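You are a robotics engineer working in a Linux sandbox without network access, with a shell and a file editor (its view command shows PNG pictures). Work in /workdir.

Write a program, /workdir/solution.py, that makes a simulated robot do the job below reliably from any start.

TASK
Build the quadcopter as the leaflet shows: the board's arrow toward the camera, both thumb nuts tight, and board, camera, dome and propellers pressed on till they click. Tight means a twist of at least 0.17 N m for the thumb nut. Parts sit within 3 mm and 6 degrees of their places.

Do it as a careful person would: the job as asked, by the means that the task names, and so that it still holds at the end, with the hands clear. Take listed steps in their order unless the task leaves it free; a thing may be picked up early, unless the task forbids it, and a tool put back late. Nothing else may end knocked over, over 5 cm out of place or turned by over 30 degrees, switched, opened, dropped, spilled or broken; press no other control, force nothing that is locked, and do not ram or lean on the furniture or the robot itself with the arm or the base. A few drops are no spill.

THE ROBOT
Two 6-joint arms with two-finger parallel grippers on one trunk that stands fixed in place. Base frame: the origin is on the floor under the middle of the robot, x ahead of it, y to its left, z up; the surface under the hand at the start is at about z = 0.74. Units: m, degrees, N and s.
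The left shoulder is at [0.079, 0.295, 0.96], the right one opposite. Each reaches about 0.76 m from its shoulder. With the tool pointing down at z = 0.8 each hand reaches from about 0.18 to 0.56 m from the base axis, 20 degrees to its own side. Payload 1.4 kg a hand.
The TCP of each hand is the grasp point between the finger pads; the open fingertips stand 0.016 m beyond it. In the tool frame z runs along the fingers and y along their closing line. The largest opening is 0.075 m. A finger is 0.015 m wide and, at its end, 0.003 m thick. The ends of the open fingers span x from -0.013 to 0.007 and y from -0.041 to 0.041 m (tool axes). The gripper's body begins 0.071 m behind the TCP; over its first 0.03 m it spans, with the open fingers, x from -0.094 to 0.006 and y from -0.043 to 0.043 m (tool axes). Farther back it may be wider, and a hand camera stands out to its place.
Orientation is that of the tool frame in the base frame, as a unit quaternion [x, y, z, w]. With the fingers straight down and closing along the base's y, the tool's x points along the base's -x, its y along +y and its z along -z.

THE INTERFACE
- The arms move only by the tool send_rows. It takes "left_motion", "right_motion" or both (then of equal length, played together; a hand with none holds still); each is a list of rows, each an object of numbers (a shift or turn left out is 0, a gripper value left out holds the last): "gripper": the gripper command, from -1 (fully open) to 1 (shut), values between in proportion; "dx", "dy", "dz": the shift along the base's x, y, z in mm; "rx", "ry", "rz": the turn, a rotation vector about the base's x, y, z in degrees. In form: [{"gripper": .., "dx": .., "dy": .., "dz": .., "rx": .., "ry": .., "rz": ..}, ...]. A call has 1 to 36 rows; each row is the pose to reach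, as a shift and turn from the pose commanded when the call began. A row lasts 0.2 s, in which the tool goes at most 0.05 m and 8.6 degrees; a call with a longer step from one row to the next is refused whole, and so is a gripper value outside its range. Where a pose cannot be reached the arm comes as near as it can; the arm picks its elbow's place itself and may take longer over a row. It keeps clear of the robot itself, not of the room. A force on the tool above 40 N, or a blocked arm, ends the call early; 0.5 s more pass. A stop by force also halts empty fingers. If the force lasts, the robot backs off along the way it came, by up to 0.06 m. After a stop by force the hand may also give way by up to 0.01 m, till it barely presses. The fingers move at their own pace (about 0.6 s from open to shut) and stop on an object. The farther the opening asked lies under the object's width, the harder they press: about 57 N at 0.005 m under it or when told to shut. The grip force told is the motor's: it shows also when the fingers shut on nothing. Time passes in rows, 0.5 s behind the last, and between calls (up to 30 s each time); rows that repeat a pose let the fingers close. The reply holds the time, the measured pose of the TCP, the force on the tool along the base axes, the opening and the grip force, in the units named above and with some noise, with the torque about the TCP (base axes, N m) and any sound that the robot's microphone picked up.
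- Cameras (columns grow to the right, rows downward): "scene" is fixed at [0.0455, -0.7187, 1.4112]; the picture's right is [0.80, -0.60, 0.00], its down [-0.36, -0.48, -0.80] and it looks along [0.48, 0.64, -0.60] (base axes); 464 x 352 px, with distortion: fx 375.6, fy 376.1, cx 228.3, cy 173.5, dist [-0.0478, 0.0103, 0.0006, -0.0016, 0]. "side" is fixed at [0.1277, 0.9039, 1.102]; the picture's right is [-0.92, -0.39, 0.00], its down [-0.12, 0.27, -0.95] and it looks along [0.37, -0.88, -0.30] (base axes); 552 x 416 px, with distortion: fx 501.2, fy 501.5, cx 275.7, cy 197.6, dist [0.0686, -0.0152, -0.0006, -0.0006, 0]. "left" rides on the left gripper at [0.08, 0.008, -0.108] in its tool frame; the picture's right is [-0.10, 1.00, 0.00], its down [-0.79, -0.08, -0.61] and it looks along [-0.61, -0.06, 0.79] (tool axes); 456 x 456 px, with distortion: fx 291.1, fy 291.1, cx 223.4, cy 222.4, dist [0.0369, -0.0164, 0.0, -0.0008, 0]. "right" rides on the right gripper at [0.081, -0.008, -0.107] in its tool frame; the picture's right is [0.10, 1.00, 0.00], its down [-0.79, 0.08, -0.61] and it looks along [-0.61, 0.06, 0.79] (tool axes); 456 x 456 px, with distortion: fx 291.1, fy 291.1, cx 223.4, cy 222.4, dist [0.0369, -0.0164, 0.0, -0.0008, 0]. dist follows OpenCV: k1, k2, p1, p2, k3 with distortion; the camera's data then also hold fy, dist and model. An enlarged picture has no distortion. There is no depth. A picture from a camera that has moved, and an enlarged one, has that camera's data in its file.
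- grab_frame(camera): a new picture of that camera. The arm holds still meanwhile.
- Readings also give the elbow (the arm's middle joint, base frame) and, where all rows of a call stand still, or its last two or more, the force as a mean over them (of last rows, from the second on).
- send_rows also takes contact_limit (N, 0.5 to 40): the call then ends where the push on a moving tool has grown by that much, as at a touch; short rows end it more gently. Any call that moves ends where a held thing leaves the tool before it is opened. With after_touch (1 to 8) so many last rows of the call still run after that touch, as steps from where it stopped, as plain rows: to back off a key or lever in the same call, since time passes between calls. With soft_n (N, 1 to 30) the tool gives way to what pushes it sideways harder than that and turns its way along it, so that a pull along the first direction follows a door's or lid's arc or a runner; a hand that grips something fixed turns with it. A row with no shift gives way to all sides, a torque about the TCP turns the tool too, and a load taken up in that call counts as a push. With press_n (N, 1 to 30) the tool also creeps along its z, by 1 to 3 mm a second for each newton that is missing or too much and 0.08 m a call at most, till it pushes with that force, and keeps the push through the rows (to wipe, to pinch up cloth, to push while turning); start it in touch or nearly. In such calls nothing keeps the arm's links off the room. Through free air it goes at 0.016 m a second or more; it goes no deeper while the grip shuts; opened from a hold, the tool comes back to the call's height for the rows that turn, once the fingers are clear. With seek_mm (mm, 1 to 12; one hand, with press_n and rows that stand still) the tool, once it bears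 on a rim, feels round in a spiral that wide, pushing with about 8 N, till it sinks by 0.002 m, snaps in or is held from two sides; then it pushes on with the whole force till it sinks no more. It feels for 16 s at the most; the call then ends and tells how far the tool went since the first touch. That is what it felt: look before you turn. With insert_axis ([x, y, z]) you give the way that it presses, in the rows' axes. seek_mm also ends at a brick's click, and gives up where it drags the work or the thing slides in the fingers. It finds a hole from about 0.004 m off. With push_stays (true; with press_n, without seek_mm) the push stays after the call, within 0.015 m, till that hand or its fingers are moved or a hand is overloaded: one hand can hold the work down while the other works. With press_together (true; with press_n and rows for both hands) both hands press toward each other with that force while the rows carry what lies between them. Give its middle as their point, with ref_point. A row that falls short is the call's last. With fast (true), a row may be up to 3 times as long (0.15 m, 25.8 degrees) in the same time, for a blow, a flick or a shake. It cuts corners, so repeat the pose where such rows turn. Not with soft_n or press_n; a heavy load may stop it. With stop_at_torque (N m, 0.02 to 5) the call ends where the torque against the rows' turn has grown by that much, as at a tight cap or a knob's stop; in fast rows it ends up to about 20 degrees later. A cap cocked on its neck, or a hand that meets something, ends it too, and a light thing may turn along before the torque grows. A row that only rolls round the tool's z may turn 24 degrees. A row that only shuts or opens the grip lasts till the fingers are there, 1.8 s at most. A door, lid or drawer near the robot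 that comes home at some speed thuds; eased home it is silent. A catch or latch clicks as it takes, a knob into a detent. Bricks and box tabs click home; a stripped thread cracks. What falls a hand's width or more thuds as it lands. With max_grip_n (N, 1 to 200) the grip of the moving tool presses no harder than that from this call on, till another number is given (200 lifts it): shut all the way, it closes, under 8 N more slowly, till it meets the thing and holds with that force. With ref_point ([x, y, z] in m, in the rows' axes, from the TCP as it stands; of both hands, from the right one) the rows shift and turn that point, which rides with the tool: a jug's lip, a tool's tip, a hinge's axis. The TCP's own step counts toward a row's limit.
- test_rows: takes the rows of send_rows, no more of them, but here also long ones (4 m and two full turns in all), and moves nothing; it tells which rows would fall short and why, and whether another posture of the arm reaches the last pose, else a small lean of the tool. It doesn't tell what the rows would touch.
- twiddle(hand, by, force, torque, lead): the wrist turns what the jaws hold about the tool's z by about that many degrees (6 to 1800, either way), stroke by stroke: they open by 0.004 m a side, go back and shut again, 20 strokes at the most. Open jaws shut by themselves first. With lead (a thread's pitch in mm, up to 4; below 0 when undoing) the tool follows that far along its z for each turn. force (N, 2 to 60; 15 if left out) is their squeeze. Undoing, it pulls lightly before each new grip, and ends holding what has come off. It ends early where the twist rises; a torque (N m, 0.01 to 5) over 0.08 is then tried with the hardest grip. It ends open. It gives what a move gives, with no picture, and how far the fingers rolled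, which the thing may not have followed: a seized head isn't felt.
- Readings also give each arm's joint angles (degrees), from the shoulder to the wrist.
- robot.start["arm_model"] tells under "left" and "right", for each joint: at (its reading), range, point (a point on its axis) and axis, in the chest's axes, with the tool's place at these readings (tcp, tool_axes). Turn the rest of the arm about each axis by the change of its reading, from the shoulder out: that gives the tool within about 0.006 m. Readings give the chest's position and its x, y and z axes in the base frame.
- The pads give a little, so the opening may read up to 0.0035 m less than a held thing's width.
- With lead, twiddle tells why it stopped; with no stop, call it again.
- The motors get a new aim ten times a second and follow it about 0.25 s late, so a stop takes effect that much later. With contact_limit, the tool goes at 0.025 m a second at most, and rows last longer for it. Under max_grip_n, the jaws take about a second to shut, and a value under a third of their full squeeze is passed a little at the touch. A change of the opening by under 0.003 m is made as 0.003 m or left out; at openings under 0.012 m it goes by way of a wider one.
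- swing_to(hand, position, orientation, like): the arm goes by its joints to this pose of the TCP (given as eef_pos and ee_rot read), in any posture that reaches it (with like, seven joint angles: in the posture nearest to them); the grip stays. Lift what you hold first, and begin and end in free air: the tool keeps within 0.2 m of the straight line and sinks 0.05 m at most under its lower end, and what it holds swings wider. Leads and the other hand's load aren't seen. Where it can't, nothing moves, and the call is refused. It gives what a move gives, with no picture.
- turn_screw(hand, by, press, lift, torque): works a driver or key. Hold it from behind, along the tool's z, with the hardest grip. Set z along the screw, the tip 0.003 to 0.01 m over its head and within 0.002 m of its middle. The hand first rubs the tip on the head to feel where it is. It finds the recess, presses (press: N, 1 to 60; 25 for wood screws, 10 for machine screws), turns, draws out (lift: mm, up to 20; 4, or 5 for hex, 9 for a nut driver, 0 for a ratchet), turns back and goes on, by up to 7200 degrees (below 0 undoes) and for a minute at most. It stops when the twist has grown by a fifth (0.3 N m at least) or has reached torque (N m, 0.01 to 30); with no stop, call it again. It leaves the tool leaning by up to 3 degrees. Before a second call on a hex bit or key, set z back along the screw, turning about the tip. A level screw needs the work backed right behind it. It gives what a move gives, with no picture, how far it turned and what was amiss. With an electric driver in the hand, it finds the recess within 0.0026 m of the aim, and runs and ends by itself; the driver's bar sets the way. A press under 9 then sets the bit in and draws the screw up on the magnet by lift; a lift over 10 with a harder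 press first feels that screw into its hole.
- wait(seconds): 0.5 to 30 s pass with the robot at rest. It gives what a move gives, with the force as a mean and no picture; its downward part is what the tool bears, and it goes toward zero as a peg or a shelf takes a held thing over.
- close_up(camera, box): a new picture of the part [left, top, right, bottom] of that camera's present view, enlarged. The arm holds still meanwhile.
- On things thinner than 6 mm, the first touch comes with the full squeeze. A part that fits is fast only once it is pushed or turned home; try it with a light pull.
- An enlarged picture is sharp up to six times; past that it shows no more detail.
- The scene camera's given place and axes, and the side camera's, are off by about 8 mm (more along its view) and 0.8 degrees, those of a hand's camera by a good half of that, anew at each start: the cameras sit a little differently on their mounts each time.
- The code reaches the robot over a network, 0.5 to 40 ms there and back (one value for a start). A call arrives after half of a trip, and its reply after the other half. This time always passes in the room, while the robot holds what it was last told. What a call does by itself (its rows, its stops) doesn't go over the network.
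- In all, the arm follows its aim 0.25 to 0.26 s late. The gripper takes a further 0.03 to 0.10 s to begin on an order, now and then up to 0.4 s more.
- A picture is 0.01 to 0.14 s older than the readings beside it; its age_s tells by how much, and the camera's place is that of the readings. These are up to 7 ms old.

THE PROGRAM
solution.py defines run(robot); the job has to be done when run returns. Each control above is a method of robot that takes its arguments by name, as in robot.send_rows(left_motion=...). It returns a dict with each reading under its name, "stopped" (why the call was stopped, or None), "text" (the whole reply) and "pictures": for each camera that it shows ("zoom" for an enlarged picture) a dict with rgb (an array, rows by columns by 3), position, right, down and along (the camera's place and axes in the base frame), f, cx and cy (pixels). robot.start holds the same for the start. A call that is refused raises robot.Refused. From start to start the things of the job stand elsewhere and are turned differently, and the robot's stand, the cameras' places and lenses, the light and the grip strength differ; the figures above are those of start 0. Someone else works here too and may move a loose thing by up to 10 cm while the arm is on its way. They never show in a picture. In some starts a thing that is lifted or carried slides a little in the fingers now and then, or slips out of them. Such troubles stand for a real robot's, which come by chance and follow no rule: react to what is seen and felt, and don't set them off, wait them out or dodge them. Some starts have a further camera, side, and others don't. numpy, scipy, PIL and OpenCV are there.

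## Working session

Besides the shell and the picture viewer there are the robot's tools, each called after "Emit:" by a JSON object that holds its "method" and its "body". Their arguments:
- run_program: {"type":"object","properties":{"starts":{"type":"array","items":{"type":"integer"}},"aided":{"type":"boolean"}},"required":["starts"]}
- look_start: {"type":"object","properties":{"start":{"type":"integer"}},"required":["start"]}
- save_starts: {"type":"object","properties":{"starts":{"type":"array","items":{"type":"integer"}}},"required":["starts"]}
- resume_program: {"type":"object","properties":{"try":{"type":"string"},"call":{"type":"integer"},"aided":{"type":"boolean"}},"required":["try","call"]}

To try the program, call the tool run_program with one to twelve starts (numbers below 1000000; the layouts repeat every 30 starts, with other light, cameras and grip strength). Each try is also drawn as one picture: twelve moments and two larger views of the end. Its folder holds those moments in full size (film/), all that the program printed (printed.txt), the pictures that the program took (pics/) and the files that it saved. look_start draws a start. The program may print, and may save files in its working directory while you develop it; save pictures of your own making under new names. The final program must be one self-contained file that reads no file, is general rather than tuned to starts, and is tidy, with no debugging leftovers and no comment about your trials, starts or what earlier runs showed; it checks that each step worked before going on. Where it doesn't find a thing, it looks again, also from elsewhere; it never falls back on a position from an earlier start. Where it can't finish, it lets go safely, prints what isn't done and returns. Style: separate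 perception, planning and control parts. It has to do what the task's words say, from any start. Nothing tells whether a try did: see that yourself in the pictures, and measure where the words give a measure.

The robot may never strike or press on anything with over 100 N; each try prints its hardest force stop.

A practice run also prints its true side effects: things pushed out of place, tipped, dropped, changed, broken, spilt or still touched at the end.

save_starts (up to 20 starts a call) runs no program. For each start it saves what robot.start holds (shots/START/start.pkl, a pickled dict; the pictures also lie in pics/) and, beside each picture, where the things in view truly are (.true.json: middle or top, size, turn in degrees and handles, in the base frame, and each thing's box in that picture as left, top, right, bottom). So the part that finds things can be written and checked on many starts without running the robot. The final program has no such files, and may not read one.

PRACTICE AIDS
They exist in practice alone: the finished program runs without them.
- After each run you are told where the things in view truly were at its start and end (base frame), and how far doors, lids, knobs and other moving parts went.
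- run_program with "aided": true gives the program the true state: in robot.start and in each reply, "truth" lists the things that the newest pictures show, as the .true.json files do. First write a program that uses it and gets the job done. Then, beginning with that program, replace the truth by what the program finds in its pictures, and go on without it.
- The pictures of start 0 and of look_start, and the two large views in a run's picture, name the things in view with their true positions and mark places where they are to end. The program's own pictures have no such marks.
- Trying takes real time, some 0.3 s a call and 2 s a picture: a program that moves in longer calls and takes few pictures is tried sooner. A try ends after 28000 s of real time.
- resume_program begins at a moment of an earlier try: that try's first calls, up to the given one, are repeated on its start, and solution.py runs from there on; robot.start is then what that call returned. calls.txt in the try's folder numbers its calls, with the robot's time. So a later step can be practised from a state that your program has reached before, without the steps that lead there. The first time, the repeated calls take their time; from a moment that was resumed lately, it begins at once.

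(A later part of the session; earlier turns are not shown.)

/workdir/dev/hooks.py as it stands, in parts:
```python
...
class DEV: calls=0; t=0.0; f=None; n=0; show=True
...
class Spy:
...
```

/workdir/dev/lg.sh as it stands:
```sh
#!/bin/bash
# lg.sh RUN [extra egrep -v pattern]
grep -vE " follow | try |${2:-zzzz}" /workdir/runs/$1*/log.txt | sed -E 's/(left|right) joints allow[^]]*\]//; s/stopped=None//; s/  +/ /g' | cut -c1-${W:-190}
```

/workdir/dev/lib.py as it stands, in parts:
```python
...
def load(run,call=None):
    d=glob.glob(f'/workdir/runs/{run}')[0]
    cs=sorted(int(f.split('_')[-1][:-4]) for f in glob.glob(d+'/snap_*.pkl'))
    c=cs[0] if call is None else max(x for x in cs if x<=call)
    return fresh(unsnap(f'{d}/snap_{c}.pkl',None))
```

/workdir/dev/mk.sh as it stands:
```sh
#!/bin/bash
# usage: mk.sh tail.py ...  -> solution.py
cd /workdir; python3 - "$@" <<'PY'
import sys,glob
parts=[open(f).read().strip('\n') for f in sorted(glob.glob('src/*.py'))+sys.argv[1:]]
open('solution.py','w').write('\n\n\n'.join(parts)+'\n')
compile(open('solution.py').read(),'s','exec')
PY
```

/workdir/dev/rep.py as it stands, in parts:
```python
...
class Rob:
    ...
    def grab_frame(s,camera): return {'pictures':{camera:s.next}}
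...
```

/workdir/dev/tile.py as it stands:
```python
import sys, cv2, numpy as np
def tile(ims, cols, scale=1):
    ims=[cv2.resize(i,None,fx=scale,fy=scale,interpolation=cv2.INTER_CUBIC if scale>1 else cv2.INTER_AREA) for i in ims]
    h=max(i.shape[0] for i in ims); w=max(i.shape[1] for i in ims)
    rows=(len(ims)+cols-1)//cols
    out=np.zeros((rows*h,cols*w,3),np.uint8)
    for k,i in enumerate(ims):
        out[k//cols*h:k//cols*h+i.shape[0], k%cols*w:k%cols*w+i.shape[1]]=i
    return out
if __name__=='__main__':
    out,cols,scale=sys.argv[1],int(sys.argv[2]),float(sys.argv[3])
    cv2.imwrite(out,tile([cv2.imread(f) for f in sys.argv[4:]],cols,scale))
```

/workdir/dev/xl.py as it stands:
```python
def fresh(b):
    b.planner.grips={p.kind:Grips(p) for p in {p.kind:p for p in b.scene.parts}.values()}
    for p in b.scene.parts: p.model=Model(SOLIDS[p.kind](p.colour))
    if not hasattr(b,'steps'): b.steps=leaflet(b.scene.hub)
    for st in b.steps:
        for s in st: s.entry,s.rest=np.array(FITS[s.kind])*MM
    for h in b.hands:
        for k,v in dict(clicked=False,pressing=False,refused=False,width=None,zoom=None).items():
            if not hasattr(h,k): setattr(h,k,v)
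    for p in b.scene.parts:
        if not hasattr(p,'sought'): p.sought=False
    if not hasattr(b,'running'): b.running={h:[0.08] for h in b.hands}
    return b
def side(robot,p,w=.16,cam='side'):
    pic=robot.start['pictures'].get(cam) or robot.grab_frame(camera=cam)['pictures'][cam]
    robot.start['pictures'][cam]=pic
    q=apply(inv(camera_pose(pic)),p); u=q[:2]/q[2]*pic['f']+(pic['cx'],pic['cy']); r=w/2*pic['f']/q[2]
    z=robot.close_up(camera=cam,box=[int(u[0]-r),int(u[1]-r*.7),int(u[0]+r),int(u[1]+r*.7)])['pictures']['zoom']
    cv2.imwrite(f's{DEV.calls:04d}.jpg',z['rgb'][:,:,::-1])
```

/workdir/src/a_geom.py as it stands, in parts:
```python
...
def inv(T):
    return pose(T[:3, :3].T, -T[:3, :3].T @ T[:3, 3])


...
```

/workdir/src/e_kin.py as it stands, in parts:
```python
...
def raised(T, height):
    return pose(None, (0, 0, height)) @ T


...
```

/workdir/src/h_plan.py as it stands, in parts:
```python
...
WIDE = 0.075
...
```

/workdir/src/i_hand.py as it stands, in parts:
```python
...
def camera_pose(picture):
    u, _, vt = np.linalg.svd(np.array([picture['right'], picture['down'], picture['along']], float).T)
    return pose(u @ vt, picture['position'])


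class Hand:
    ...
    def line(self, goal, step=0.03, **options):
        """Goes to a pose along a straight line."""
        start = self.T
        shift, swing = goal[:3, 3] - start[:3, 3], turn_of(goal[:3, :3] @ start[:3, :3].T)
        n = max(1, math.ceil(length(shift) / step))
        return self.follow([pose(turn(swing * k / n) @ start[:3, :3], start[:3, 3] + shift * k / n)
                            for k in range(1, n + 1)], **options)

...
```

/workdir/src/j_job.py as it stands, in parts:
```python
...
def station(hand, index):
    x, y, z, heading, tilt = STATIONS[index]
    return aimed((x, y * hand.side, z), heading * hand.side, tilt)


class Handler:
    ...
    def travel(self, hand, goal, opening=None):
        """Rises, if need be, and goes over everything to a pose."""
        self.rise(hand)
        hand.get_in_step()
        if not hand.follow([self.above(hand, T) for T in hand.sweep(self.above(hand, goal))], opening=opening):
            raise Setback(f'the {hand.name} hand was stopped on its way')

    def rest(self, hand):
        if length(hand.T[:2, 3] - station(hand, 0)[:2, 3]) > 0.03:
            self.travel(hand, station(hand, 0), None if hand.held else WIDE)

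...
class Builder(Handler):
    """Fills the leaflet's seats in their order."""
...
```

View /workdir/v/a.png

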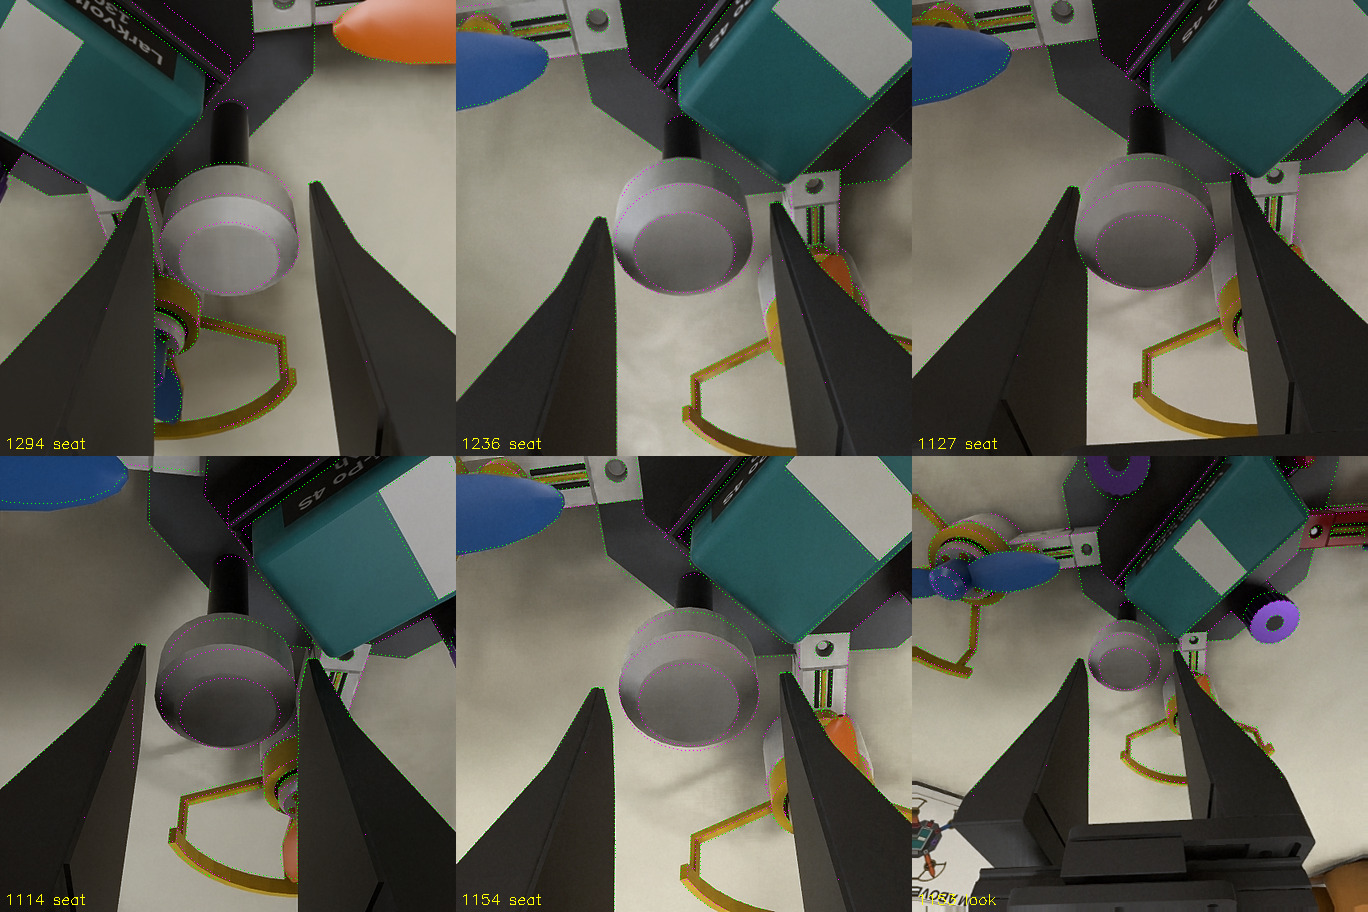

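```bash
cd /workdir && for s in 31 33 34 35 38 40 41 42; do echo "== $s"; grep -E "SETBACK|LOST|stopped=[^N]|thud" runs/031_start$s/log.txt | cut -c1-170; done; echo; for k in camera board prop dome; do echo -n "$k: "; for s in 31 33 34 35 38 40 41 42; do awk -v k=$k '/ MOVE /{cur=$5} /PRESS/{if(cur==k && $5=="True") printf "%s ", $4}' runs/031_start$s/log.txt; echo -n "| "; done; echo; done
```

```text
== 31
128 237s SETBACK the white arm is not to be found
156 282s rows right 3 {} stopped=stopped in row 3 (right hand): the held thing left the tool; the commanded pose is now the measured one  right joints allow a turn about 
156 282s SETBACK the right hand was stopped
159 285s LOST teal battery
159 285s LOST white arm
331 525s rows right 3 {} stopped=stopped in row 3 (right hand): the held thing left the tool; the commanded pose is now the measured one  right joints allow a turn about 
331 525s SETBACK the right hand was stopped
429 636s LOST teal battery
461 703s SETBACK the white arm is not to be found
493 775s SETBACK the white arm is not to be found
497 782s LOST white dome
497 782s LOST teal battery
531 845s SETBACK the white arm is not to be found
535 853s LOST white dome
535 853s LOST teal battery
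571 916s SETBACK the white arm is not to be found
575 924s LOST white dome
575 924s LOST teal battery
607 994s SETBACK the white arm is not to be found
== 33
45 53s LOST red arm
967 1205s LOST blue prop
967 1205s SETBACK the blue prop is not where it was
996 1234s rows right 2 {} stopped=stopped in row 2 (right hand): the held thing left the tool; the commanded pose is now the measured one  right joints allow a turn about
996 1234s SETBACK the right hand was stopped
1083 1323s SETBACK the teal battery does not go in
1149 1378s SETBACK the teal battery does not go in
1216 1439s SETBACK the teal battery does not go in
== 34
146 171s SETBACK no way is found to go on with the red camera
146 171s SETBACK no way is found to go on with the red camera
146 171s SETBACK no way is found to go on with the red camera
146 171s SETBACK no way is found to go on with the red camera
146 171s SETBACK no way is found to go on with the red camera
146 171s SETBACK no way is found to go on with the red camera
146 171s SETBACK no way is found to go on with the red camera
146 171s SETBACK no way is found to go on with the red camera
== 35
118 270s SETBACK the white arm is not to be found
136 296s LOST orange prop
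990 1316s SETBACK the orange prop does not go in
1164 1488s SETBACK the teal battery does not go in
== 38
118 207s SETBACK the white arm is not to be found
415 601s SETBACK the white arm is not to be found
447 658s SETBACK the white arm is not to be found
479 719s SETBACK the white arm is not to be found
511 777s SETBACK the white arm is not to be found
543 837s SETBACK the white arm is not to be found
575 894s SETBACK the white arm is not to be found
607 952s SETBACK the white arm is not to be found
== 40
92 122s LOST white arm
620 734s SETBACK the purple nut does not go in
1005 1217s SETBACK the orange prop does not lie as planned
1047 1269s rows right 2 {} stopped=stopped in row 2 (right hand): the held thing left the tool; the commanded pose is now the measured one  right joints allow a turn abou
1047 1269s SETBACK the right hand was stopped
== 41
592 707s LOST yellow guard
799 982s LOST yellow guard
800 982s SETBACK the yellow guard is not where it was
== 42

camera: 23 | 30 | | 23 | 30 | 30 | 23 | 30 | 
board: 23 | 23 | | 23 | 30 | 23 | 30 | 23 | 
prop: | 23 23 23 23 | | 23 23 23 23 | | 23 23 23 15 | 23 15 23 30 | 15 23 15 15 | 
dome: | 23 | | 23 | | 30 | 23 | 23 | 
```

```bash
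cd /workdir && for s in 31 33 35 38 40 41 42; do echo "== $s"; awk '/ MOVE /{cur=$5} /PRESS/{ if($5=="True" || $4==30) print cur, $0}' runs/031_start$s/log.txt | cut -c1-130; done; grep -B1 -A3 "PRESS 30" runs/031_start33/log.txt | cut -c1-900 | head -8
```

```text
== 31
camera 225 381s PRESS 23 True [-3.23, -4.41, 21.3] [-1.05 -0.9  -3.78 -0.75  0.55  0.17]
board 259 429s PRESS 23 True [-5.16, 4.09, 19.93] [-0.9   1.23 -1.99  0.44  0.92 -0.  ]
== 33
camera 179 220s PRESS 30 True [-3.85, -5.82, 28.31] [ 1.57 -0.95 -2.07 -1.15  0.19  0.82]
board 213 264s PRESS 23 True [-5.67, -4.09, 20.87] [-0.71 -0.   -2.    0.37 -0.58 -0.06]
prop 925 1154s PRESS 23 True [-2.74, 1.33, 22.25] [-0.51 -0.15 -1.16 -0.38  0.65  0.13]
prop 954 1188s PRESS 23 True [-1.75, 2.69, 20.22] [ 0.62 -1.83 -2.9  -1.    0.84 -0.4 ]
prop 993 1229s PRESS 23 True [-1.47, -0.78, 21.03] [ 0.91  0.64 -2.59  0.26 -0.43  0.68]
prop 1020 1264s PRESS 23 True [-1.2, -3.29, 22.61] [-0.29  0.46 -1.06  0.84 -0.03  0.4 ]
dome 1289 1511s PRESS 23 True [-0.55, 0.13, 19.73] [-0.38 -0.35 -1.59 -0.7  -0.87 -0.33]
== 35
camera 210 373s PRESS 23 True [-2.6, 4.29, 21.99] [-0.04  0.06 -1.76 -0.1  -0.48 -0.39]
board 243 413s PRESS 23 True [-4.8, 3.91, 21.39] [-1.49 -0.73 -2.29  0.37  0.81  0.54]
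prop 896 1226s PRESS 23 True [-2.33, 1.76, 22.5] [ 1.06  0.54 -1.9   0.28 -0.46  0.18]
prop 926 1260s PRESS 23 True [-3.13, -3.87, 20.24] [-0.85 -1.18 -2.32 -0.71 -1.15  0.32]
prop 1033 1357s PRESS 23 True [-2.06, 2.84, 20.3] [ 1.61 -0.45 -3.63 -0.74  0.83 -0.04]
prop 1081 1410s PRESS 23 True [-1.73, -2.01, 22.28] [ 0.81 -0.46 -1.04  0.1   0.2   0.06]
dome 1231 1557s PRESS 23 True [0.94, 2.04, 19.77] [-0.87 -0.19 -2.07 -0.8   1.9  -0.32]
== 38
camera 280 422s PRESS 30 True [-4.2, 6.71, 28.86] [ 0.56 -1.12 -3.76 -1.32 -0.36  0.16]
board 324 476s PRESS 30 True [-7.11, 5.33, 27.76] [-1.58  0.19 -4.38  0.16  1.16  0.12]
== 40
camera 126 162s PRESS 30 True [-4.21, 7.08, 28.27] [ 1.27 -1.24 -4.04 -1.45 -0.39 -0.32]
board 159 204s PRESS 23 True [-4.97, -3.63, 21.29] [-1.29 -0.52 -4.17 -0.01 -0.55 -0.04]
prop 934 1132s PRESS 23 True [-1.99, 2.03, 22.23] [ 0.02 -0.14 -3.12  0.12  0.34 -0.19]
prop 963 1163s PRESS 23 True [-2.74, 3.14, 20.04] [ 0.26 -1.94 -5.13 -0.84  0.74 -0.38]
prop 994 1202s PRESS 23 True [-1.36, -2.41, 20.64] [ 0.09  1.5  -5.26  0.35  0.7   0.17]
prop 1044 1264s PRESS 15 True [-0.76, -0.98, 13.47] [-0.23 -0.3  -2.29 -0.38  0.02 -0.25]
dome 1122 1356s PRESS 30 True [-3.71, 6.23, 26.74] [-2.88 -0.91 -5.34 -0.5   2.79 -0.2 ]
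== 41
camera 150 183s PRESS 30 False [-3.2, -5.35, 28.4] [-0.   -2.05 -2.59 -1.6  -0.03  0.7 ]
camera 176 221s PRESS 23 True [-1.9, 2.14, 21.32] 
board 230 278s PRESS 30 True [-4.31, 5.35, 28.13] [ 1.49 -0.44 -5.98 -1.81 -0.67  0.1 ]
prop 926 1125s PRESS 23 True [-1.44, -2.18, 22.36] [-0.58 -0.4  -1.75  0.12 -0.24  0.25]
prop 955 1158s PRESS 15 True [-0.87, 0.38, 13.33] [-0.13  0.63 -2.33  0.1   0.04  0.32]
prop 990 1194s PRESS 23 True [-0.23, 2.2, 20.4] [-1.09  2.51 -5.21  0.92 -0.67  0.04]
prop 1022 1232s PRESS 30 True [-5.01, -5.36, 28.09] [-0.88  1.5  -4.07  0.51  1.77  1.03]
dome 1109 1323s PRESS 23 True [1.03, 0.6, 19.54] [-0.87 -1.64 -2.01 -0.03 -0.41 -0.23]
== 42
camera 223 321s PRESS 30 True [-4.01, 6.41, 28.44] [ 0.53 -0.62 -2.94 -1.38 -0.29 -0.36]
board 256 360s PRESS 23 True [-4.33, 4.26, 20.85] [ 0.72 -0.59 -2.46 -0.68 -0.25  0.07]
prop 978 1264s PRESS 15 True [-0.19, 0.92, 10.98] [ 0.04 -0.98 -2.6  -0.31  0.37 -0.31]
prop 1013 1305s PRESS 23 True [-1.85, 2.1, 22.46] [-0.17  0.23 -2.06  0.21  0.34 -0.12]
prop 1042 1339s PRESS 15 True [-1.03, -0.71, 12.77] [ 0.38  0.77 -1.25 -0.15 -0.02 -0.42]
prop 1071 1367s PRESS 15 True [-1.8, -1.41, 10.88] [-0.47  1.   -2.53  0.28  0.54  0.22]
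dome 1149 1450s PRESS 23 True [1.3, 1.41, 19.96] [-2.95 -0.95 -2.69 -0.35  1.73  0.21]
179 220s rows right 12 {'press_n': 30, 'insert_axis': [0, 0, -1], 'push_stays': True} stopped=None  right joints allow a turn about the tool's z of=[70.0, -50.0] heard=snap F [-3.6, -7.3, 29.8] M [0.07, -0.59, -0.12] w 0.02
179 220s PRESS 30 True [-3.85, -5.82, 28.31] [ 1.57 -0.95 -2.07 -1.15  0.19  0.82]
180 223s rows right 12 {'press_n': 1, 'insert_axis': [0, 0, -1], 'push_stays': True} stopped=None  right joints allow a turn about the tool's z of=[70.0, -170.0] F [3.8, 4.5, 5.5] M [0.07, -0.19, -0.02] w 0.02
181 226s rows left 12 {'press_n': 1, 'insert_axis': [0, 0, -1], 'push_stays': True} stopped=None  left joints allow a turn about the tool's z of=[40.0, -60.0] F [-3.1, 3.6, 6.4] M [-0.01, 0.03, 0.0] w 0.00
182 228s rows left 4 {} stopped=None  left joints allow a turn about the tool's z of=[50.0, -100.0] F [-0.4, -0.6, -1.7] M [0.03, -0.03, 0.04] w 0.00
```

```bash
cd /workdir && W=200 dev/lg.sh 031_start31 "TURN" | awk '$1>=140 && $1<=175' | cut -c1-220
```

```text
140 255s held green board 0.77 182.80 [ 0.04 -0.58 0.17 0.71 0. -0.15] free 0.78 [ 0.06 -0.4 0.42 0.91 -0.07 -0.04]
141 260s rows left 3 {} F [0.0, 1.1, 2.0] M [0.06, 0.05, -0.07] w 0.04
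142 260s held green board 0.72 182.20 [ 0.05 -0.66 0.07 0.33 0.02 -0.12] free 0.71 [ 0.06 -0.58 0.19 0.49 -0.01 -0.07]
143 261s rows left 3 {} F [-0.1, 1.7, 3.4] M [-0.07, 0.0, 0.01] w 0.04
144 262s rows left 1 {} F [0.5, 0.9, 1.0] M [0.03, 0.09, -0.04] w 0.04
145 263s rows left 3 {} F [-1.0, -0.5, -2.6] M [-0.02, -0.09, 0.05] w 0.04
147 263s confirm white arm 0.22 230.20 (0.65 0.98) 5.25
147 263s SNAP 147
147 263s MOVE grey hub right 1.57 tilt 16.00 [45.11 0.14] [40. 0.] -90.00 aside
148 269s rows left 7 {} F [1.7, -0.7, -3.2] M [0.03, -0.08, 0.09] w 0.07
149 273s rows right 17 {} F [-12.2, -8.4, -1.3] M [0.05, -0.04, 0.07] w 0.02
152 278s rows right 1 {} F [-11.4, -8.8, -1.0] M [0.08, -0.02, 0.11] w 0.02
154 279s rows right 4 {} F [10.8, 9.0, -0.6] M [-0.05, 0.06, -0.04] w 0.02
154 279s take error [ 4.19 -0.92 4.74 -0.01 0.61 -0.03]
155 280s rows right 1 {} F [2.1, 2.3, 1.0] M [0.01, 0.04, -0.02] w 0.01
155 280s gripped grey hub 11.00 11.80
156 282s rows right 3 {} stopped=stopped in row 3 (right hand): the held thing left the tool; the commanded pose is now the measured one stopped in row 3 (right hand)=the held thing left the tool; the
156 282s SETBACK the right hand was stopped
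156 282s SNAP 156
158 285s rows right 4 {} F [6.3, 5.2, 1.8] M [-0.09, 0.07, 0.0] w 0.07
159 285s moved? 0.61 [-21.17 -5.29 -0.36 -0.03 0.51 -2.83]
159 285s moved? 0.35 [-9.24 -6.01 -0.14 0.14 0.15 -1.94]
159 285s LOST teal battery
159 285s moved? 0.23 [ 31.29 -10.02 0.52 -0. 0.03 -7.01]
159 285s LOST white arm
159 285s moved? 0.20 [-5.89 19.77 -0.24 0.07 0.04 12.55]
159 285s moved? 0.47 [-14.58 -35.66 -0.72 -0.06 0.01 -4.03]
159 285s moved? 0.33 [ -3.09 -41.58 -1.05 -0.05 -0.02 5.15]
160 285s confirm teal battery 0.00 279.00 (0.41 1.00) 2.52
161 295s rows right 14 {} F [6.6, -2.2, 2.3] M [0.0, -0.06, -0.1] w 0.07
162 298s rows left 13 {} F [-7.2, 6.0, -1.8] M [-0.01, -0.03, -0.07] w 0.07
164 298s confirm grey hub 0.86 905.00 (0.98 1.00) 1.77
165 298s confirm teal battery 0.87 229.00 (0.86 1.00) 3.94
165 298s SNAP 165
166 303s rows left 6 {} F [7.4, -2.5, -0.3] M [0.03, 0.01, -0.01] w 0.07
168 303s confirm white arm 0.81 517.60 (0.95 1.00) 1.22
168 303s SNAP 168
168 303s MOVE grey hub right 2.01 tilt 24.00 [46.62 0.3 ] [40. 0.] -90.00 aside
169 308s rows left 7 {} F [3.6, 1.2, 1.1] M [-0.01, -0.03, 0.07] w 0.07
170 312s rows right 17 {} F [-7.3, -3.9, -0.1] M [-0.01, -0.03, -0.03] w 0.02
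173 317s rows right 1 {} F [6.5, 4.3, 0.0] M [-0.04, 0.03, -0.04] w 0.02
175 318s rows right 4 {} F [0.4, 0.6, 1.1] M [-0.01, 0.0, -0.04] w 0.02
175 318s take error [-2.77 0.97 -2.52 -0.1 -0.17 -0.02]
```

```bash
cd /workdir && ls runs/031_start31/o014* runs/031_start31/o015* runs/031_start31/o016*; python3 dev/tile.py v/a.png 3 1 runs/031_start31/o0146_look.jpg runs/031_start31/o0147_confirm.jpg runs/031_start31/o0153*.jpg runs/031_start31/o0160_*.jpg runs/031_start31/o0165_look.jpg; sed -n '140,166p' runs/031_start31/calls.txt | cut -c1-200; grep -E "^15[6-8] " runs/031_start31/log.txt | cut -c1-700
```

```text
runs/031_start31/o0140_held.jpg
runs/031_start31/o0142_held.jpg
runs/031_start31/o0147_confirm.jpg
runs/031_start31/o0147_look.jpg
runs/031_start31/o0150_look.jpg
runs/031_start31/o0151_inspect.jpg
runs/031_start31/o0153_inspect.jpg
runs/031_start31/o0160_confirm.jpg
runs/031_start31/o0160_look.jpg
runs/031_start31/o0164_confirm.jpg
runs/031_start31/o0165_confirm.jpg
runs/031_start31/o0165_look.jpg
runs/031_start31/o0168_confirm.jpg
runs/031_start31/o0168_look.jpg
140 258.4 s close_up
141 259.7 s send_rows
142 259.8 s close_up
143 261.1 s send_rows
144 261.8 s send_rows
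145 263.0 s send_rows
146 263.0 s grab_frame
147 264.1 s close_up
148 268.9 s send_rows
149 272.9 s send_rows
150 273.0 s grab_frame
151 276.7 s close_up
152 277.6 s send_rows
153 277.6 s close_up
154 279.3 s send_rows
155 280.3 s send_rows
156 282.4 s send_rows
157 283.3 s swing_to
158 284.7 s send_rows
159 284.7 s grab_frame
160 285.9 s close_up
161 295.1 s send_rows
162 298.3 s send_rows
163 298.3 s grab_frame
164 299.2 s close_up
165 299.6 s close_up
166 303.3 s send_rows
156 282s rows right 3 {} stopped=stopped in row 3 (right hand): the held thing left the tool; the commanded pose is now the measured one  right joints allow a turn about the tool's z of=[110.0, -130.0] stopped in row 3 (right hand)=the held thing left the tool; the commanded pose is now the measured one F [3.7, 2.1, 1.3] M [0.0, 0.06, -0.01] w 0.00
156 282s SETBACK the right hand was stopped
156 282s SNAP 156
158 285s rows right 4 {} stopped=None  right joints allow a turn about the tool's z of=[120.0, -120.0] F [6.3, 5.2, 1.8] M [-0.09, 0.07, 0.0] w 0.07[ WARN:0@0.017] global loadsave.cpp:275 findDecoder imread_('runs/031_start31/o0146_look.jpg'): can't open/read file: check file path/integrity
Traceback (most recent call last):
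  File "/workdir/dev/tile.py", line 12, in <module>
    cv2.imwrite(out,tile([cv2.imread(f) for f in sys.argv[4:]],cols,scale))
                    ~~~~^^^^^^^^^^^^^^^^^^^^^^^^^^^^^^^^^^^^^^^^^^^^^^^^^^
  File "/workdir/dev/tile.py", line 3, in tile
    ims=[cv2.resize(i,None,fx=scale,fy=scale,interpolation=cv2.INTER_CUBIC if scale>1 else cv2.INTER_AREA) for i in ims]
         ~~~~~~~~~~^^^^^^^^^^^^^^^^^^^^^^^^^^^^^^^^^^^^^^^^^^^^^^^^^^^^^^^^^^^^^^^^^^^^^^^^^^^^^^^^^^^^^^^
cv2.error: OpenCV(4.12.0) /io/opencv/modules/imgproc/src/resize.cpp:4208: error: (-215:Assertion failed) !ssize.empty() in function 'resize'
```

```bash
cd /workdir && d=runs/031_start31; python3 dev/tile.py v/a.png 3 1 $d/o0147_look.jpg $d/o0147_confirm.jpg $d/o0153_inspect.jpg $d/o0160_look.jpg $d/o0160_confirm.jpg $d/o0165_look.jpg
```

```text
(no output)
```

View /workdir/v/a.png

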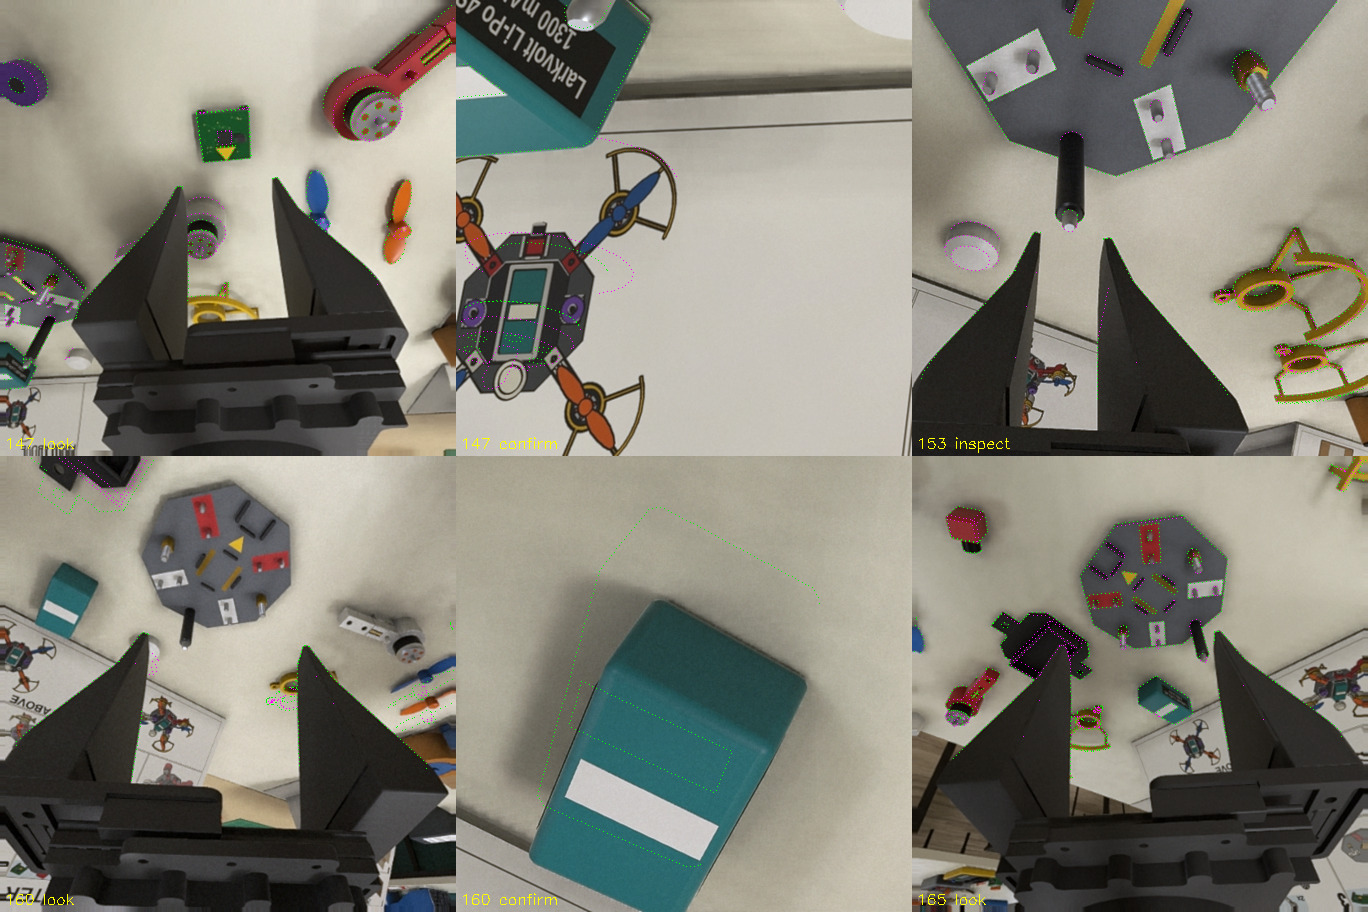

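```bash
cd /workdir && for s in 31 33 34 35 38 40 41 42; do echo "== $s"; grep "take error" runs/031_start$s/log.txt | sed -E 's/.*\[//; s/\]//' | awk '{printf "(%.1f %.1f %.1f) ", $1,$2,$3}'; echo; done
cat > /tmp/xs.py <<'PY'
def run(robot):
    b=Builder(Spy(robot)); h=b.hands[1]
    b.rest(b.hands[0])
    for k,(idx) in enumerate([2,7,1,2,3]):
        b.travel(h,station(h,idx),WIDE)
        for mv in (None,(0,0,-0.06),(0,0,0.06)):
            if mv: h.line(raised(h.T,mv[2]))
            p0=h.read[:3,3].copy(); t0=DEV.t; ims=[]
            for n in range(4):
                r=robot.grab_frame(camera='right'); p=r['pictures']['right']
                ims.append((r['t']-t0,p.get('age_s'),(camera_pose(p)@inv(h.told_mount))[:3,3]-p0,cv2.cvtColor(p['rgb'],cv2.COLOR_RGB2GRAY).astype(np.float32)[:200]))
                time.sleep(0.15)
            print(idx,mv,' | '.join(f"t{t:.2f} age{a} d{np.round(d*1000,1)} px{np.round(cv2.phaseCorrelate(im,ims[-1][3],cv2.createHanningWindow(im.shape[::-1],cv2.CV_32F))[0],1)}" for t,a,d,im in ims[:3]))
PY
dev/mk.sh dev/hooks.py dev/xl.py /tmp/xs.py
```

```text
== 31
(1.5 -0.2 0.0) (4.2 -0.9 4.7) (-2.8 1.0 -2.5) (0.5 -1.8 -0.4) (-0.1 0.4 -1.1) (0.0 0.1 0.2) (2.7 0.1 -0.2) (1.2 -1.3 1.3) (0.9 -0.2 -0.5) (-0.3 -0.6 0.4) (-0.4 -1.3 -0.4) (0.8 -1.0 -0.7) 
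== 33
(0.3 0.1 -0.8) (1.3 -0.7 1.6) (2.6 0.5 1.0) (-0.9 -1.7 -0.1) (-3.2 1.0 -1.1) (-1.7 -0.9 -0.9) (-1.0 0.2 0.5) (-0.9 -0.7 -2.1) (1.4 -0.4 0.2) (-0.4 -0.2 0.2) (-0.5 1.5 1.1) (0.6 -0.6 -1.7) (-0.2 -1.0 -0.4) (-0.2 -0.7 0.2) (-2.9 0.9 -1.9) (1.1 -0.6 -1.0) (1.0 1.5 0.3) (-0.6 -1.1 0.8) (0.3 -0.7 -0.7) (-0.2 -0.4 -0.9) (0.6 -0.8 -1.3) (1.4 -2.0 2.0) (1.2 0.2 0.3) (1.8 -1.9 0.1) (-0.1 -0.5 -1.6) (0.6 1.3 -0.0) (-1.1 -0.1 -1.9) (-0.8 1.0 -0.6) (-0.2 0.1 0.6) (-0.8 0.3 -0.5) (-0.2 -0.1 -1.1) (-1.8 0.8 -2.2) (0.0 -0.0 0.7) 
== 34
(0.3 0.6 0.5) (1.0 1.4 0.7) (-2.3 -2.1 -0.9) (-2.2 1.0 -1.8) (0.8 0.7 -0.1) 
== 35
(1.6 0.9 -0.6) (-0.4 -0.2 1.0) (1.2 -0.2 0.0) (0.3 -0.3 -0.9) (0.7 -0.7 0.9) (0.3 0.3 0.1) (-0.2 1.3 0.3) (-0.2 -0.4 0.3) (-2.2 -1.3 -2.3) (1.2 -0.2 0.0) (0.2 -0.8 -1.0) (1.2 1.1 0.6) (-0.2 0.7 -0.9) (-1.8 0.7 -0.8) (2.0 -1.2 0.9) (-0.3 0.2 1.0) (-0.5 0.1 -2.3) (-0.8 0.1 -0.3) (-0.1 0.2 -1.5) (-0.5 -0.4 -0.8) (0.3 -1.1 0.3) (1.0 -0.1 -0.9) (0.2 0.4 0.5) (-0.4 -0.5 -1.7) (-0.8 0.3 -0.8) (0.2 -0.3 0.6) (1.8 1.7 2.5) (-1.9 1.1 -1.2) (-1.2 0.1 0.1) (-0.9 0.1 -2.4) 
== 38
(0.1 0.7 -0.5) (-0.4 0.9 -0.6) (0.9 0.8 -0.6) (2.4 -0.9 0.3) (0.9 -1.2 0.3) (0.9 0.7 -0.9) (0.0 -0.1 -1.0) (1.4 -1.3 0.2) (0.3 1.2 -0.9) (-0.3 -0.1 -0.1) (-1.1 0.7 -1.6) 
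== 40
(1.3 0.4 -0.3) (1.9 0.7 -0.3) (1.1 -0.0 0.7) (0.4 -0.5 1.3) (0.2 0.6 0.9) (0.4 -0.2 0.6) (0.6 -0.2 -0.3) (-1.1 0.6 -0.1) (-0.2 0.1 0.7) (0.1 0.0 0.1) (0.0 1.1 -0.4) (-1.1 0.2 0.1) (-0.2 -0.4 -0.4) (-0.2 0.2 -0.8) (-1.4 -0.4 -0.9) (1.1 0.1 -1.1) (0.3 1.0 -0.5) (-0.2 0.2 -0.9) (0.8 1.2 -0.5) (-0.1 1.6 0.1) (1.5 0.7 0.5) (0.4 -0.2 -0.0) (0.6 0.4 -0.2) (0.0 0.2 0.3) (0.7 1.2 0.1) (-0.6 -0.1 -1.6) (1.6 0.5 1.0) (-0.1 -1.4 -0.3) (-1.0 0.7 -0.5) (-0.7 -0.5 -1.4) 
== 41
(0.7 0.4 -0.6) (0.3 -0.0 0.8) (0.9 0.8 -0.2) (-1.2 -0.2 0.2) (-0.4 0.1 0.4) (2.0 -0.3 1.0) (1.9 0.1 0.9) (-0.7 -0.4 0.6) (-1.9 -0.7 -0.5) (0.4 0.0 -0.5) (-1.1 -0.8 -0.4) (-0.3 0.4 -1.6) (2.0 0.2 0.4) (-0.7 -0.5 -0.7) (-6.4 -2.1 -5.2) (1.3 0.1 -0.8) (-2.7 0.5 -2.2) (0.9 0.9 -0.4) (-0.1 -0.7 1.3) (0.2 -0.4 -2.4) (-0.7 -0.8 -1.6) (-0.1 -0.7 0.7) (1.2 -0.0 2.6) (-0.3 -1.7 -0.4) (1.7 1.2 -0.9) (-0.3 -0.8 -0.1) (0.2 1.6 0.6) (-0.8 0.8 -2.1) (-0.3 -0.1 0.1) 
== 42
(4.5 -0.9 1.1) (0.9 1.0 0.8) (1.6 -0.1 -0.6) (3.6 -0.9 1.0) (0.5 -0.9 -0.6) (0.2 -0.2 -0.3) (0.9 1.3 -1.0) (-1.0 -1.9 -0.7) (0.2 -0.1 0.8) (-0.4 -0.2 0.3) (1.3 0.4 0.8) (0.1 -0.5 -1.8) (-0.9 0.0 -1.2) (-0.2 -0.1 -0.4) (-0.6 -0.4 -0.2) (-0.7 0.3 -0.8) (2.4 1.0 1.0) (-0.5 -0.7 -1.4) (0.8 0.5 -0.6) (1.9 1.1 0.2) (1.0 -1.7 0.3) (1.4 0.7 1.3) (0.3 -0.4 -0.8) (-1.7 0.4 -0.6) (1.2 0.1 0.0) (1.7 0.2 0.2) (1.4 0.3 0.7) (0.0 0.1 -1.6) (-0.0 0.7 0.6) (0.2 -0.2 -0.3) (-1.7 0.7 -1.9) (-0.0 -0.5 0.3) 
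```

Emit:
{"method": "run_program", "body": {"starts": [31,33]}}

```text
start 31: the program crashed; ended at 5 s after 5 calls; force stops 0; side effects: none; picture: runs/032_start31/film.png
truly, at the start (base frame, m): quadcopter hub middle [0.455, -0.007, 0.773], turned -76.0 degrees; motor arm middle [0.413, -0.27, 0.765], turned -89.0 degrees; rotor guard middle [0.568, -0.235, 0.754], turned -81.0 degrees; motor arm middle [0.277, 0.347, 0.765], turned -48.0 degrees; rotor guard middle [0.522, 0.197, 0.754], turned 154.0 degrees; motor arm middle [0.399, 0.174, 0.765], turned 110.0 degrees; rotor guard middle [0.576, 0.336, 0.754], turned 97.0 degrees; motor arm middle [0.343, -0.421, 0.765], turned 6.0 degrees; rotor guard middle [0.597, -0.371, 0.754], turned -84.0 degrees; top plate middle [0.44, -0.15, 0.748], turned 0.0 degrees; flight battery middle [0.605, -0.102, 0.755], turned -87.0 degrees; kit propeller middle [0.312, -0.329, 0.748], turned -23.0 degrees; kit propeller middle [0.399, 0.308, 0.748], turned 9.0 degrees; kit propeller middle [0.416, 0.381, 0.748], turned 6.0 degrees; kit propeller middle [0.311, -0.216, 0.748], turned 124.0 degrees; control board middle [0.314, 0.063, 0.745], turned 84.0 degrees
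truly, at the end (base frame, m): quadcopter hub middle [0.455, -0.007, 0.773], turned -76.0 degrees; motor arm middle [0.413, -0.27, 0.765], turned -89.0 degrees; rotor guard middle [0.568, -0.235, 0.754], turned -81.0 degrees; motor arm middle [0.277, 0.347, 0.765], turned -48.0 degrees; rotor guard middle [0.522, 0.197, 0.754], turned 154.0 degrees; motor arm middle [0.399, 0.174, 0.765], turned 110.0 degrees; rotor guard middle [0.576, 0.336, 0.754], turned 97.0 degrees; motor arm middle [0.343, -0.421, 0.765], turned 6.0 degrees; rotor guard middle [0.597, -0.371, 0.754], turned -84.0 degrees; top plate middle [0.44, -0.15, 0.748], turned 0.0 degrees; flight battery middle [0.605, -0.102, 0.755], turned -87.0 degrees; kit propeller middle [0.312, -0.329, 0.748], turned -23.0 degrees; kit propeller middle [0.399, 0.308, 0.748], turned 9.0 degrees; kit propeller middle [0.416, 0.381, 0.748], turned 6.0 degrees; kit propeller middle [0.311, -0.216, 0.748], turned 124.0 degrees; control board middle [0.314, 0.063, 0.745], turned 84.0 degrees
Traceback (most recent call last):
  File "solution.py", line 2153, in run
    ims.append((r['t']-t0,p.get('age_s'),(camera_pose(p)@inv(h.told_mount))[:3,3]-p0,cv2.cvtColor(p['rgb'],cv2.COLOR_RGB2GRAY).astype(np.float32)[:200]))
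                ~^^^^^
KeyError: 't'

start 33: the program crashed; ended at 6 s after 5 calls; force stops 0; side effects: none; picture: runs/032_start33/film.png
truly, at the start (base frame, m): quadcopter hub middle [0.482, 0.038, 0.773], turned -95.0 degrees; motor arm middle [0.373, -0.203, 0.765], turned 152.0 degrees; rotor guard middle [0.66, -0.21, 0.754], turned -93.0 degrees; motor arm middle [0.401, 0.291, 0.765], turned 92.0 degrees; rotor guard middle [0.579, 0.253, 0.754], turned 64.0 degrees; motor arm middle [0.47, 0.287, 0.765], turned 90.0 degrees; rotor guard middle [0.617, 0.398, 0.754], turned 84.0 degrees; motor arm middle [0.476, -0.225, 0.765], turned -78.0 degrees; rotor guard middle [0.62, -0.355, 0.754], turned 42.0 degrees; top plate middle [0.49, -0.1, 0.748], turned 0.0 degrees; flight battery middle [0.444, 0.192, 0.755], turned -78.0 degrees; kit propeller middle [0.341, -0.346, 0.748], turned -38.0 degrees; kit propeller middle [0.446, 0.414, 0.748], turned 17.0 degrees; kit propeller middle [0.336, 0.266, 0.748], turned 83.0 degrees; kit propeller middle [0.474, -0.367, 0.748], turned 8.0 degrees; control board middle [0.364, 0.012, 0.745], turned 148.0 degrees
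truly, at the end (base frame, m): quadcopter hub middle [0.482, 0.038, 0.773], turned -95.0 degrees; motor arm middle [0.373, -0.203, 0.765], turned 152.0 degrees; rotor guard middle [0.66, -0.21, 0.754], turned -93.0 degrees; motor arm middle [0.401, 0.291, 0.765], turned 92.0 degrees; rotor guard middle [0.579, 0.253, 0.754], turned 64.0 degrees; motor arm middle [0.47, 0.287, 0.765], turned 90.0 degrees; rotor guard middle [0.617, 0.398, 0.754], turned 84.0 degrees; motor arm middle [0.476, -0.225, 0.765], turned -78.0 degrees; rotor guard middle [0.62, -0.355, 0.754], turned 42.0 degrees; top plate middle [0.49, -0.1, 0.748], turned 0.0 degrees; flight battery middle [0.444, 0.192, 0.755], turned -78.0 degrees; kit propeller middle [0.341, -0.346, 0.748], turned -38.0 degrees; kit propeller middle [0.446, 0.414, 0.748], turned 17.0 degrees; kit propeller middle [0.336, 0.266, 0.748], turned 83.0 degrees; kit propeller middle [0.474, -0.367, 0.748], turned 8.0 degrees; control board middle [0.364, 0.012, 0.745], turned 148.0 degrees
Traceback (most recent call last):
  File "solution.py", line 2153, in run
    ims.append((r['t']-t0,p.get('age_s'),(camera_pose(p)@inv(h.told_mount))[:3,3]-p0,cv2.cvtColor(p['rgb'],cv2.COLOR_RGB2GRAY).astype(np.float32)[:200]))
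                ~^^^^^
KeyError: 't'
```

```bash
cd /workdir && sed -i "s/r\['t'\]-t0/n/" /tmp/xs.py && dev/mk.sh dev/hooks.py dev/xl.py /tmp/xs.py
```

```text
(no output)
```

Emit:
{"method": "run_program", "body": {"starts": [31]}}

```text
start 31: the program ran to its end; ended at 36 s after 78 calls; force stops 0; side effects: none; picture: runs/033_start31/film.png
truly, at the start (base frame, m): quadcopter hub middle [0.455, -0.007, 0.773], turned -76.0 degrees; motor arm middle [0.413, -0.27, 0.765], turned -89.0 degrees; rotor guard middle [0.568, -0.235, 0.754], turned -81.0 degrees; motor arm middle [0.277, 0.347, 0.765], turned -48.0 degrees; rotor guard middle [0.522, 0.197, 0.754], turned 154.0 degrees; motor arm middle [0.399, 0.174, 0.765], turned 110.0 degrees; rotor guard middle [0.576, 0.336, 0.754], turned 97.0 degrees; motor arm middle [0.343, -0.421, 0.765], turned 6.0 degrees; rotor guard middle [0.597, -0.371, 0.754], turned -84.0 degrees; top plate middle [0.44, -0.15, 0.748], turned 0.0 degrees; flight battery middle [0.605, -0.102, 0.755], turned -87.0 degrees; kit propeller middle [0.312, -0.329, 0.748], turned -23.0 degrees; kit propeller middle [0.399, 0.308, 0.748], turned 9.0 degrees; kit propeller middle [0.416, 0.381, 0.748], turned 6.0 degrees; kit propeller middle [0.311, -0.216, 0.748], turned 124.0 degrees; control board middle [0.314, 0.063, 0.745], turned 84.0 degrees
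truly, at the end (base frame, m): quadcopter hub middle [0.455, -0.007, 0.773], turned -76.0 degrees; motor arm middle [0.413, -0.27, 0.765], turned -89.0 degrees; rotor guard middle [0.568, -0.235, 0.754], turned -81.0 degrees; motor arm middle [0.277, 0.347, 0.765], turned -48.0 degrees; rotor guard middle [0.522, 0.197, 0.754], turned 154.0 degrees; motor arm middle [0.399, 0.174, 0.765], turned 110.0 degrees; rotor guard middle [0.576, 0.336, 0.754], turned 97.0 degrees; motor arm middle [0.343, -0.421, 0.765], turned 6.0 degrees; rotor guard middle [0.597, -0.371, 0.754], turned -84.0 degrees; top plate middle [0.44, -0.15, 0.748], turned 0.0 degrees; flight battery middle [0.605, -0.102, 0.755], turned -87.0 degrees; kit propeller middle [0.312, -0.329, 0.748], turned -23.0 degrees; kit propeller middle [0.399, 0.308, 0.748], turned 9.0 degrees; kit propeller middle [0.416, 0.381, 0.748], turned 6.0 degrees; kit propeller middle [0.311, -0.216, 0.748], turned 124.0 degrees; control board middle [0.314, 0.063, 0.745], turned 84.0 degrees
2 None t0.00 age0.016 d[0.2 0.1 0.3] px[ 0.1 -0.9] | t1.00 age0.039 d[ 1.3 -0.6  0. ] px[ 0.  -0.3] | t2.00 age0.039 d[1.1 0.4 0.5] px[ 0. -0.]
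2 (0, 0, -0.06) t0.00 age0.017 d[ 0.1  0.4 -0.1] px[-0.   0.1] | t1.00 age0.04 d[0.2 0.1 0.1] px[-0.   0.1] | t2.00 age0.016 d[0.2 0.  0.1] px[0. 0.]
2 (0, 0, 0.06) t0.00 age0.038 d[0.1 0.7 0.5] px[-0.  -0.1] | t1.00 age0.037 d[-0.3  1.6  0.8] px[-0. -0.] | t2.00 age0.037 d[-0.2  1.4  0.7] px[-0. -0.]
7 None t0.00 age0.044 d[ 0.1  0.3 -0.2] px[-0.5  1.1] | t1.00 age0.034 d[-0.5  0.2 -0.4] px[-0. -0.] | t2.00 age0.034 d[-0.7  0.4 -0.8] px[ 0. -0.]
7 (0, 0, -0.06) t0.00 age0.031 d[-0.2 -0.  -0.1] px[-0.1  0.9] | t1.00 age0.031 d[-0.  -0.1 -0.7] px[-0.1  0.7] | t2.00 age0.031 d[-0.3  0.1 -1. ] px[-0. -0.]
7 (0, 0, 0.06) t0.00 age0.019 d[-0.1 -0.1  0.4] px[-0.   0.1] | t1.00 age0.042 d[0.  0.4 0.2] px[ 0. -0.] | t2.00 age0.018 d[0.1 0.5 0.1] px[ 0. -0.]
1 None t0.00 age0.025 d[0.3 0.  0.2] px[0.2 0.7] | t1.00 age0.024 d[ 0.3 -0.5  0.6] px[0.1 0.4] | t2.00 age0.024 d[-0.2 -0.4  0.5] px[0. 0.]
1 (0, 0, -0.06) t0.00 age0.035 d[-0.1  0.2  0.1] px[-0.   0.1] | t1.00 age0.035 d[-0.5  0.9 -0. ] px[-0.  0.] | t2.00 age0.045 d[-0.3  0.4  0.1] px[-0.  0.]
1 (0, 0, 0.06) t0.00 age0.033 d[ 0.  -0.   0.3] px[ 0.  -0.1] | t1.00 age0.032 d[ 0.2 -0.   0.2] px[0. 0.] | t2.00 age0.042 d[ 0.2 -0.   0.2] px[0. 0.]
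2 None t0.00 age0.036 d[0.  0.1 0.4] px[ 0. -0.] | t1.00 age0.035 d[0.1 0.2 0.5] px[-0. -0.] | t2.00 age0.035 d[0.1 0.2 0.5] px[ 0. -0.]
2 (0, 0, -0.06) t0.00 age0.023 d[0.1 0.1 0.2] px[0.1 0. ] | t1.00 age0.022 d[ 0.1 -0.2  0.6] px[0. 0.] | t2.00 age0.022 d[-0.   0.   0.4] px[0. 0.]
2 (0, 0, 0.06) t0.00 age0.043 d[ 0.5 -0.1  0.6] px[ 0. -0.] | t1.00 age0.043 d[ 0.6 -0.3  0.6] px[ 0. -0.] | t2.00 age0.019 d[ 0.6 -0.3  0.6] px[ 0. -0.]
3 None t0.00 age0.036 d[0.2 0.1 0.4] px[ 0. -0.] | t1.00 age0.036 d[ 0.1 -0.8 -0.1] px[-0. -0.] | t2.00 age0.035 d[ 0.1 -0.8 -0.1] px[0. 0.]
3 (0, 0, -0.06) t0.00 age0.023 d[ 0.3 -0.1  0.6] px[-0.  0.] | t1.00 age0.023 d[ 0.4 -0.2  0.8] px[-0.  0.] | t2.00 age0.033 d[ 0.4 -0.2  0.8] px[-0. -0.]
3 (0, 0, 0.06) t0.00 age0.02 d[0.3 0.1 1. ] px[-0.  -1.3] | t1.00 age0.03 d[ 0.6 -0.9  2.2] px[ 0.1 -0. ] | t2.00 age0.03 d[ 0.6 -0.8  2.2] px[ 0. -0.]
```

```bash
cd /workdir && ls runs/031_start31/pics | head -8; ls runs/031_start31/pics | wc -l; python3 - <<'E'
import json,glob,numpy as np
for run in ['031_start31','031_start33','031_start40','031_start41']:
    calls=[l.split() for l in open(f'runs/{run}/calls.txt')]
    pc=[c for c in calls if c and c[-1] in('grab_frame','close_up')]
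    fs=sorted(glob.glob(f'runs/{run}/pics/*.json'),key=lambda f:int(f.split('/')[-1].split('_')[0]))
    fs=[f for f in fs if 'true' not in f and not f.split('/')[-1].startswith('000')]
    print(run,len(pc),len(fs))
    js=[json.load(open(f)) for f in fs]
    if len(pc)!=len(fs): print(fs[:5],js[0]); 
    ds=[]
    for a,b,ja,jb in zip(pc,pc[1:],js,js[1:]):
        if int(b[0])==int(a[0])+1:
            d=np.linalg.norm(np.array(ja['position'])-jb['position'])*1000
            if d<100: ds.append(d)
            if 3<d<100: print(a,b,round(d,1),ja.get('age_s'))
    print(np.percentile(ds,[50,90,99]))
E
```

```text
000_left.json
000_left.png
000_right.json
000_right.png
000_scene.json
000_scene.png
000_side.json
000_side.png
616
031_start31 304 304
[0.2118034  0.85146426 2.48093048]
031_start33 520 520
[0.24494897 0.84138184 1.60411807]
031_start40 445 445
[0.2236068  0.92995663 1.44074229]
031_start41 443 443
['592', '707.1', 's', 'grab_frame'] ['593', '708.6', 's', 'close_up'] 4.5 0.112
[0.26389584 0.92896548 1.81607082]
```

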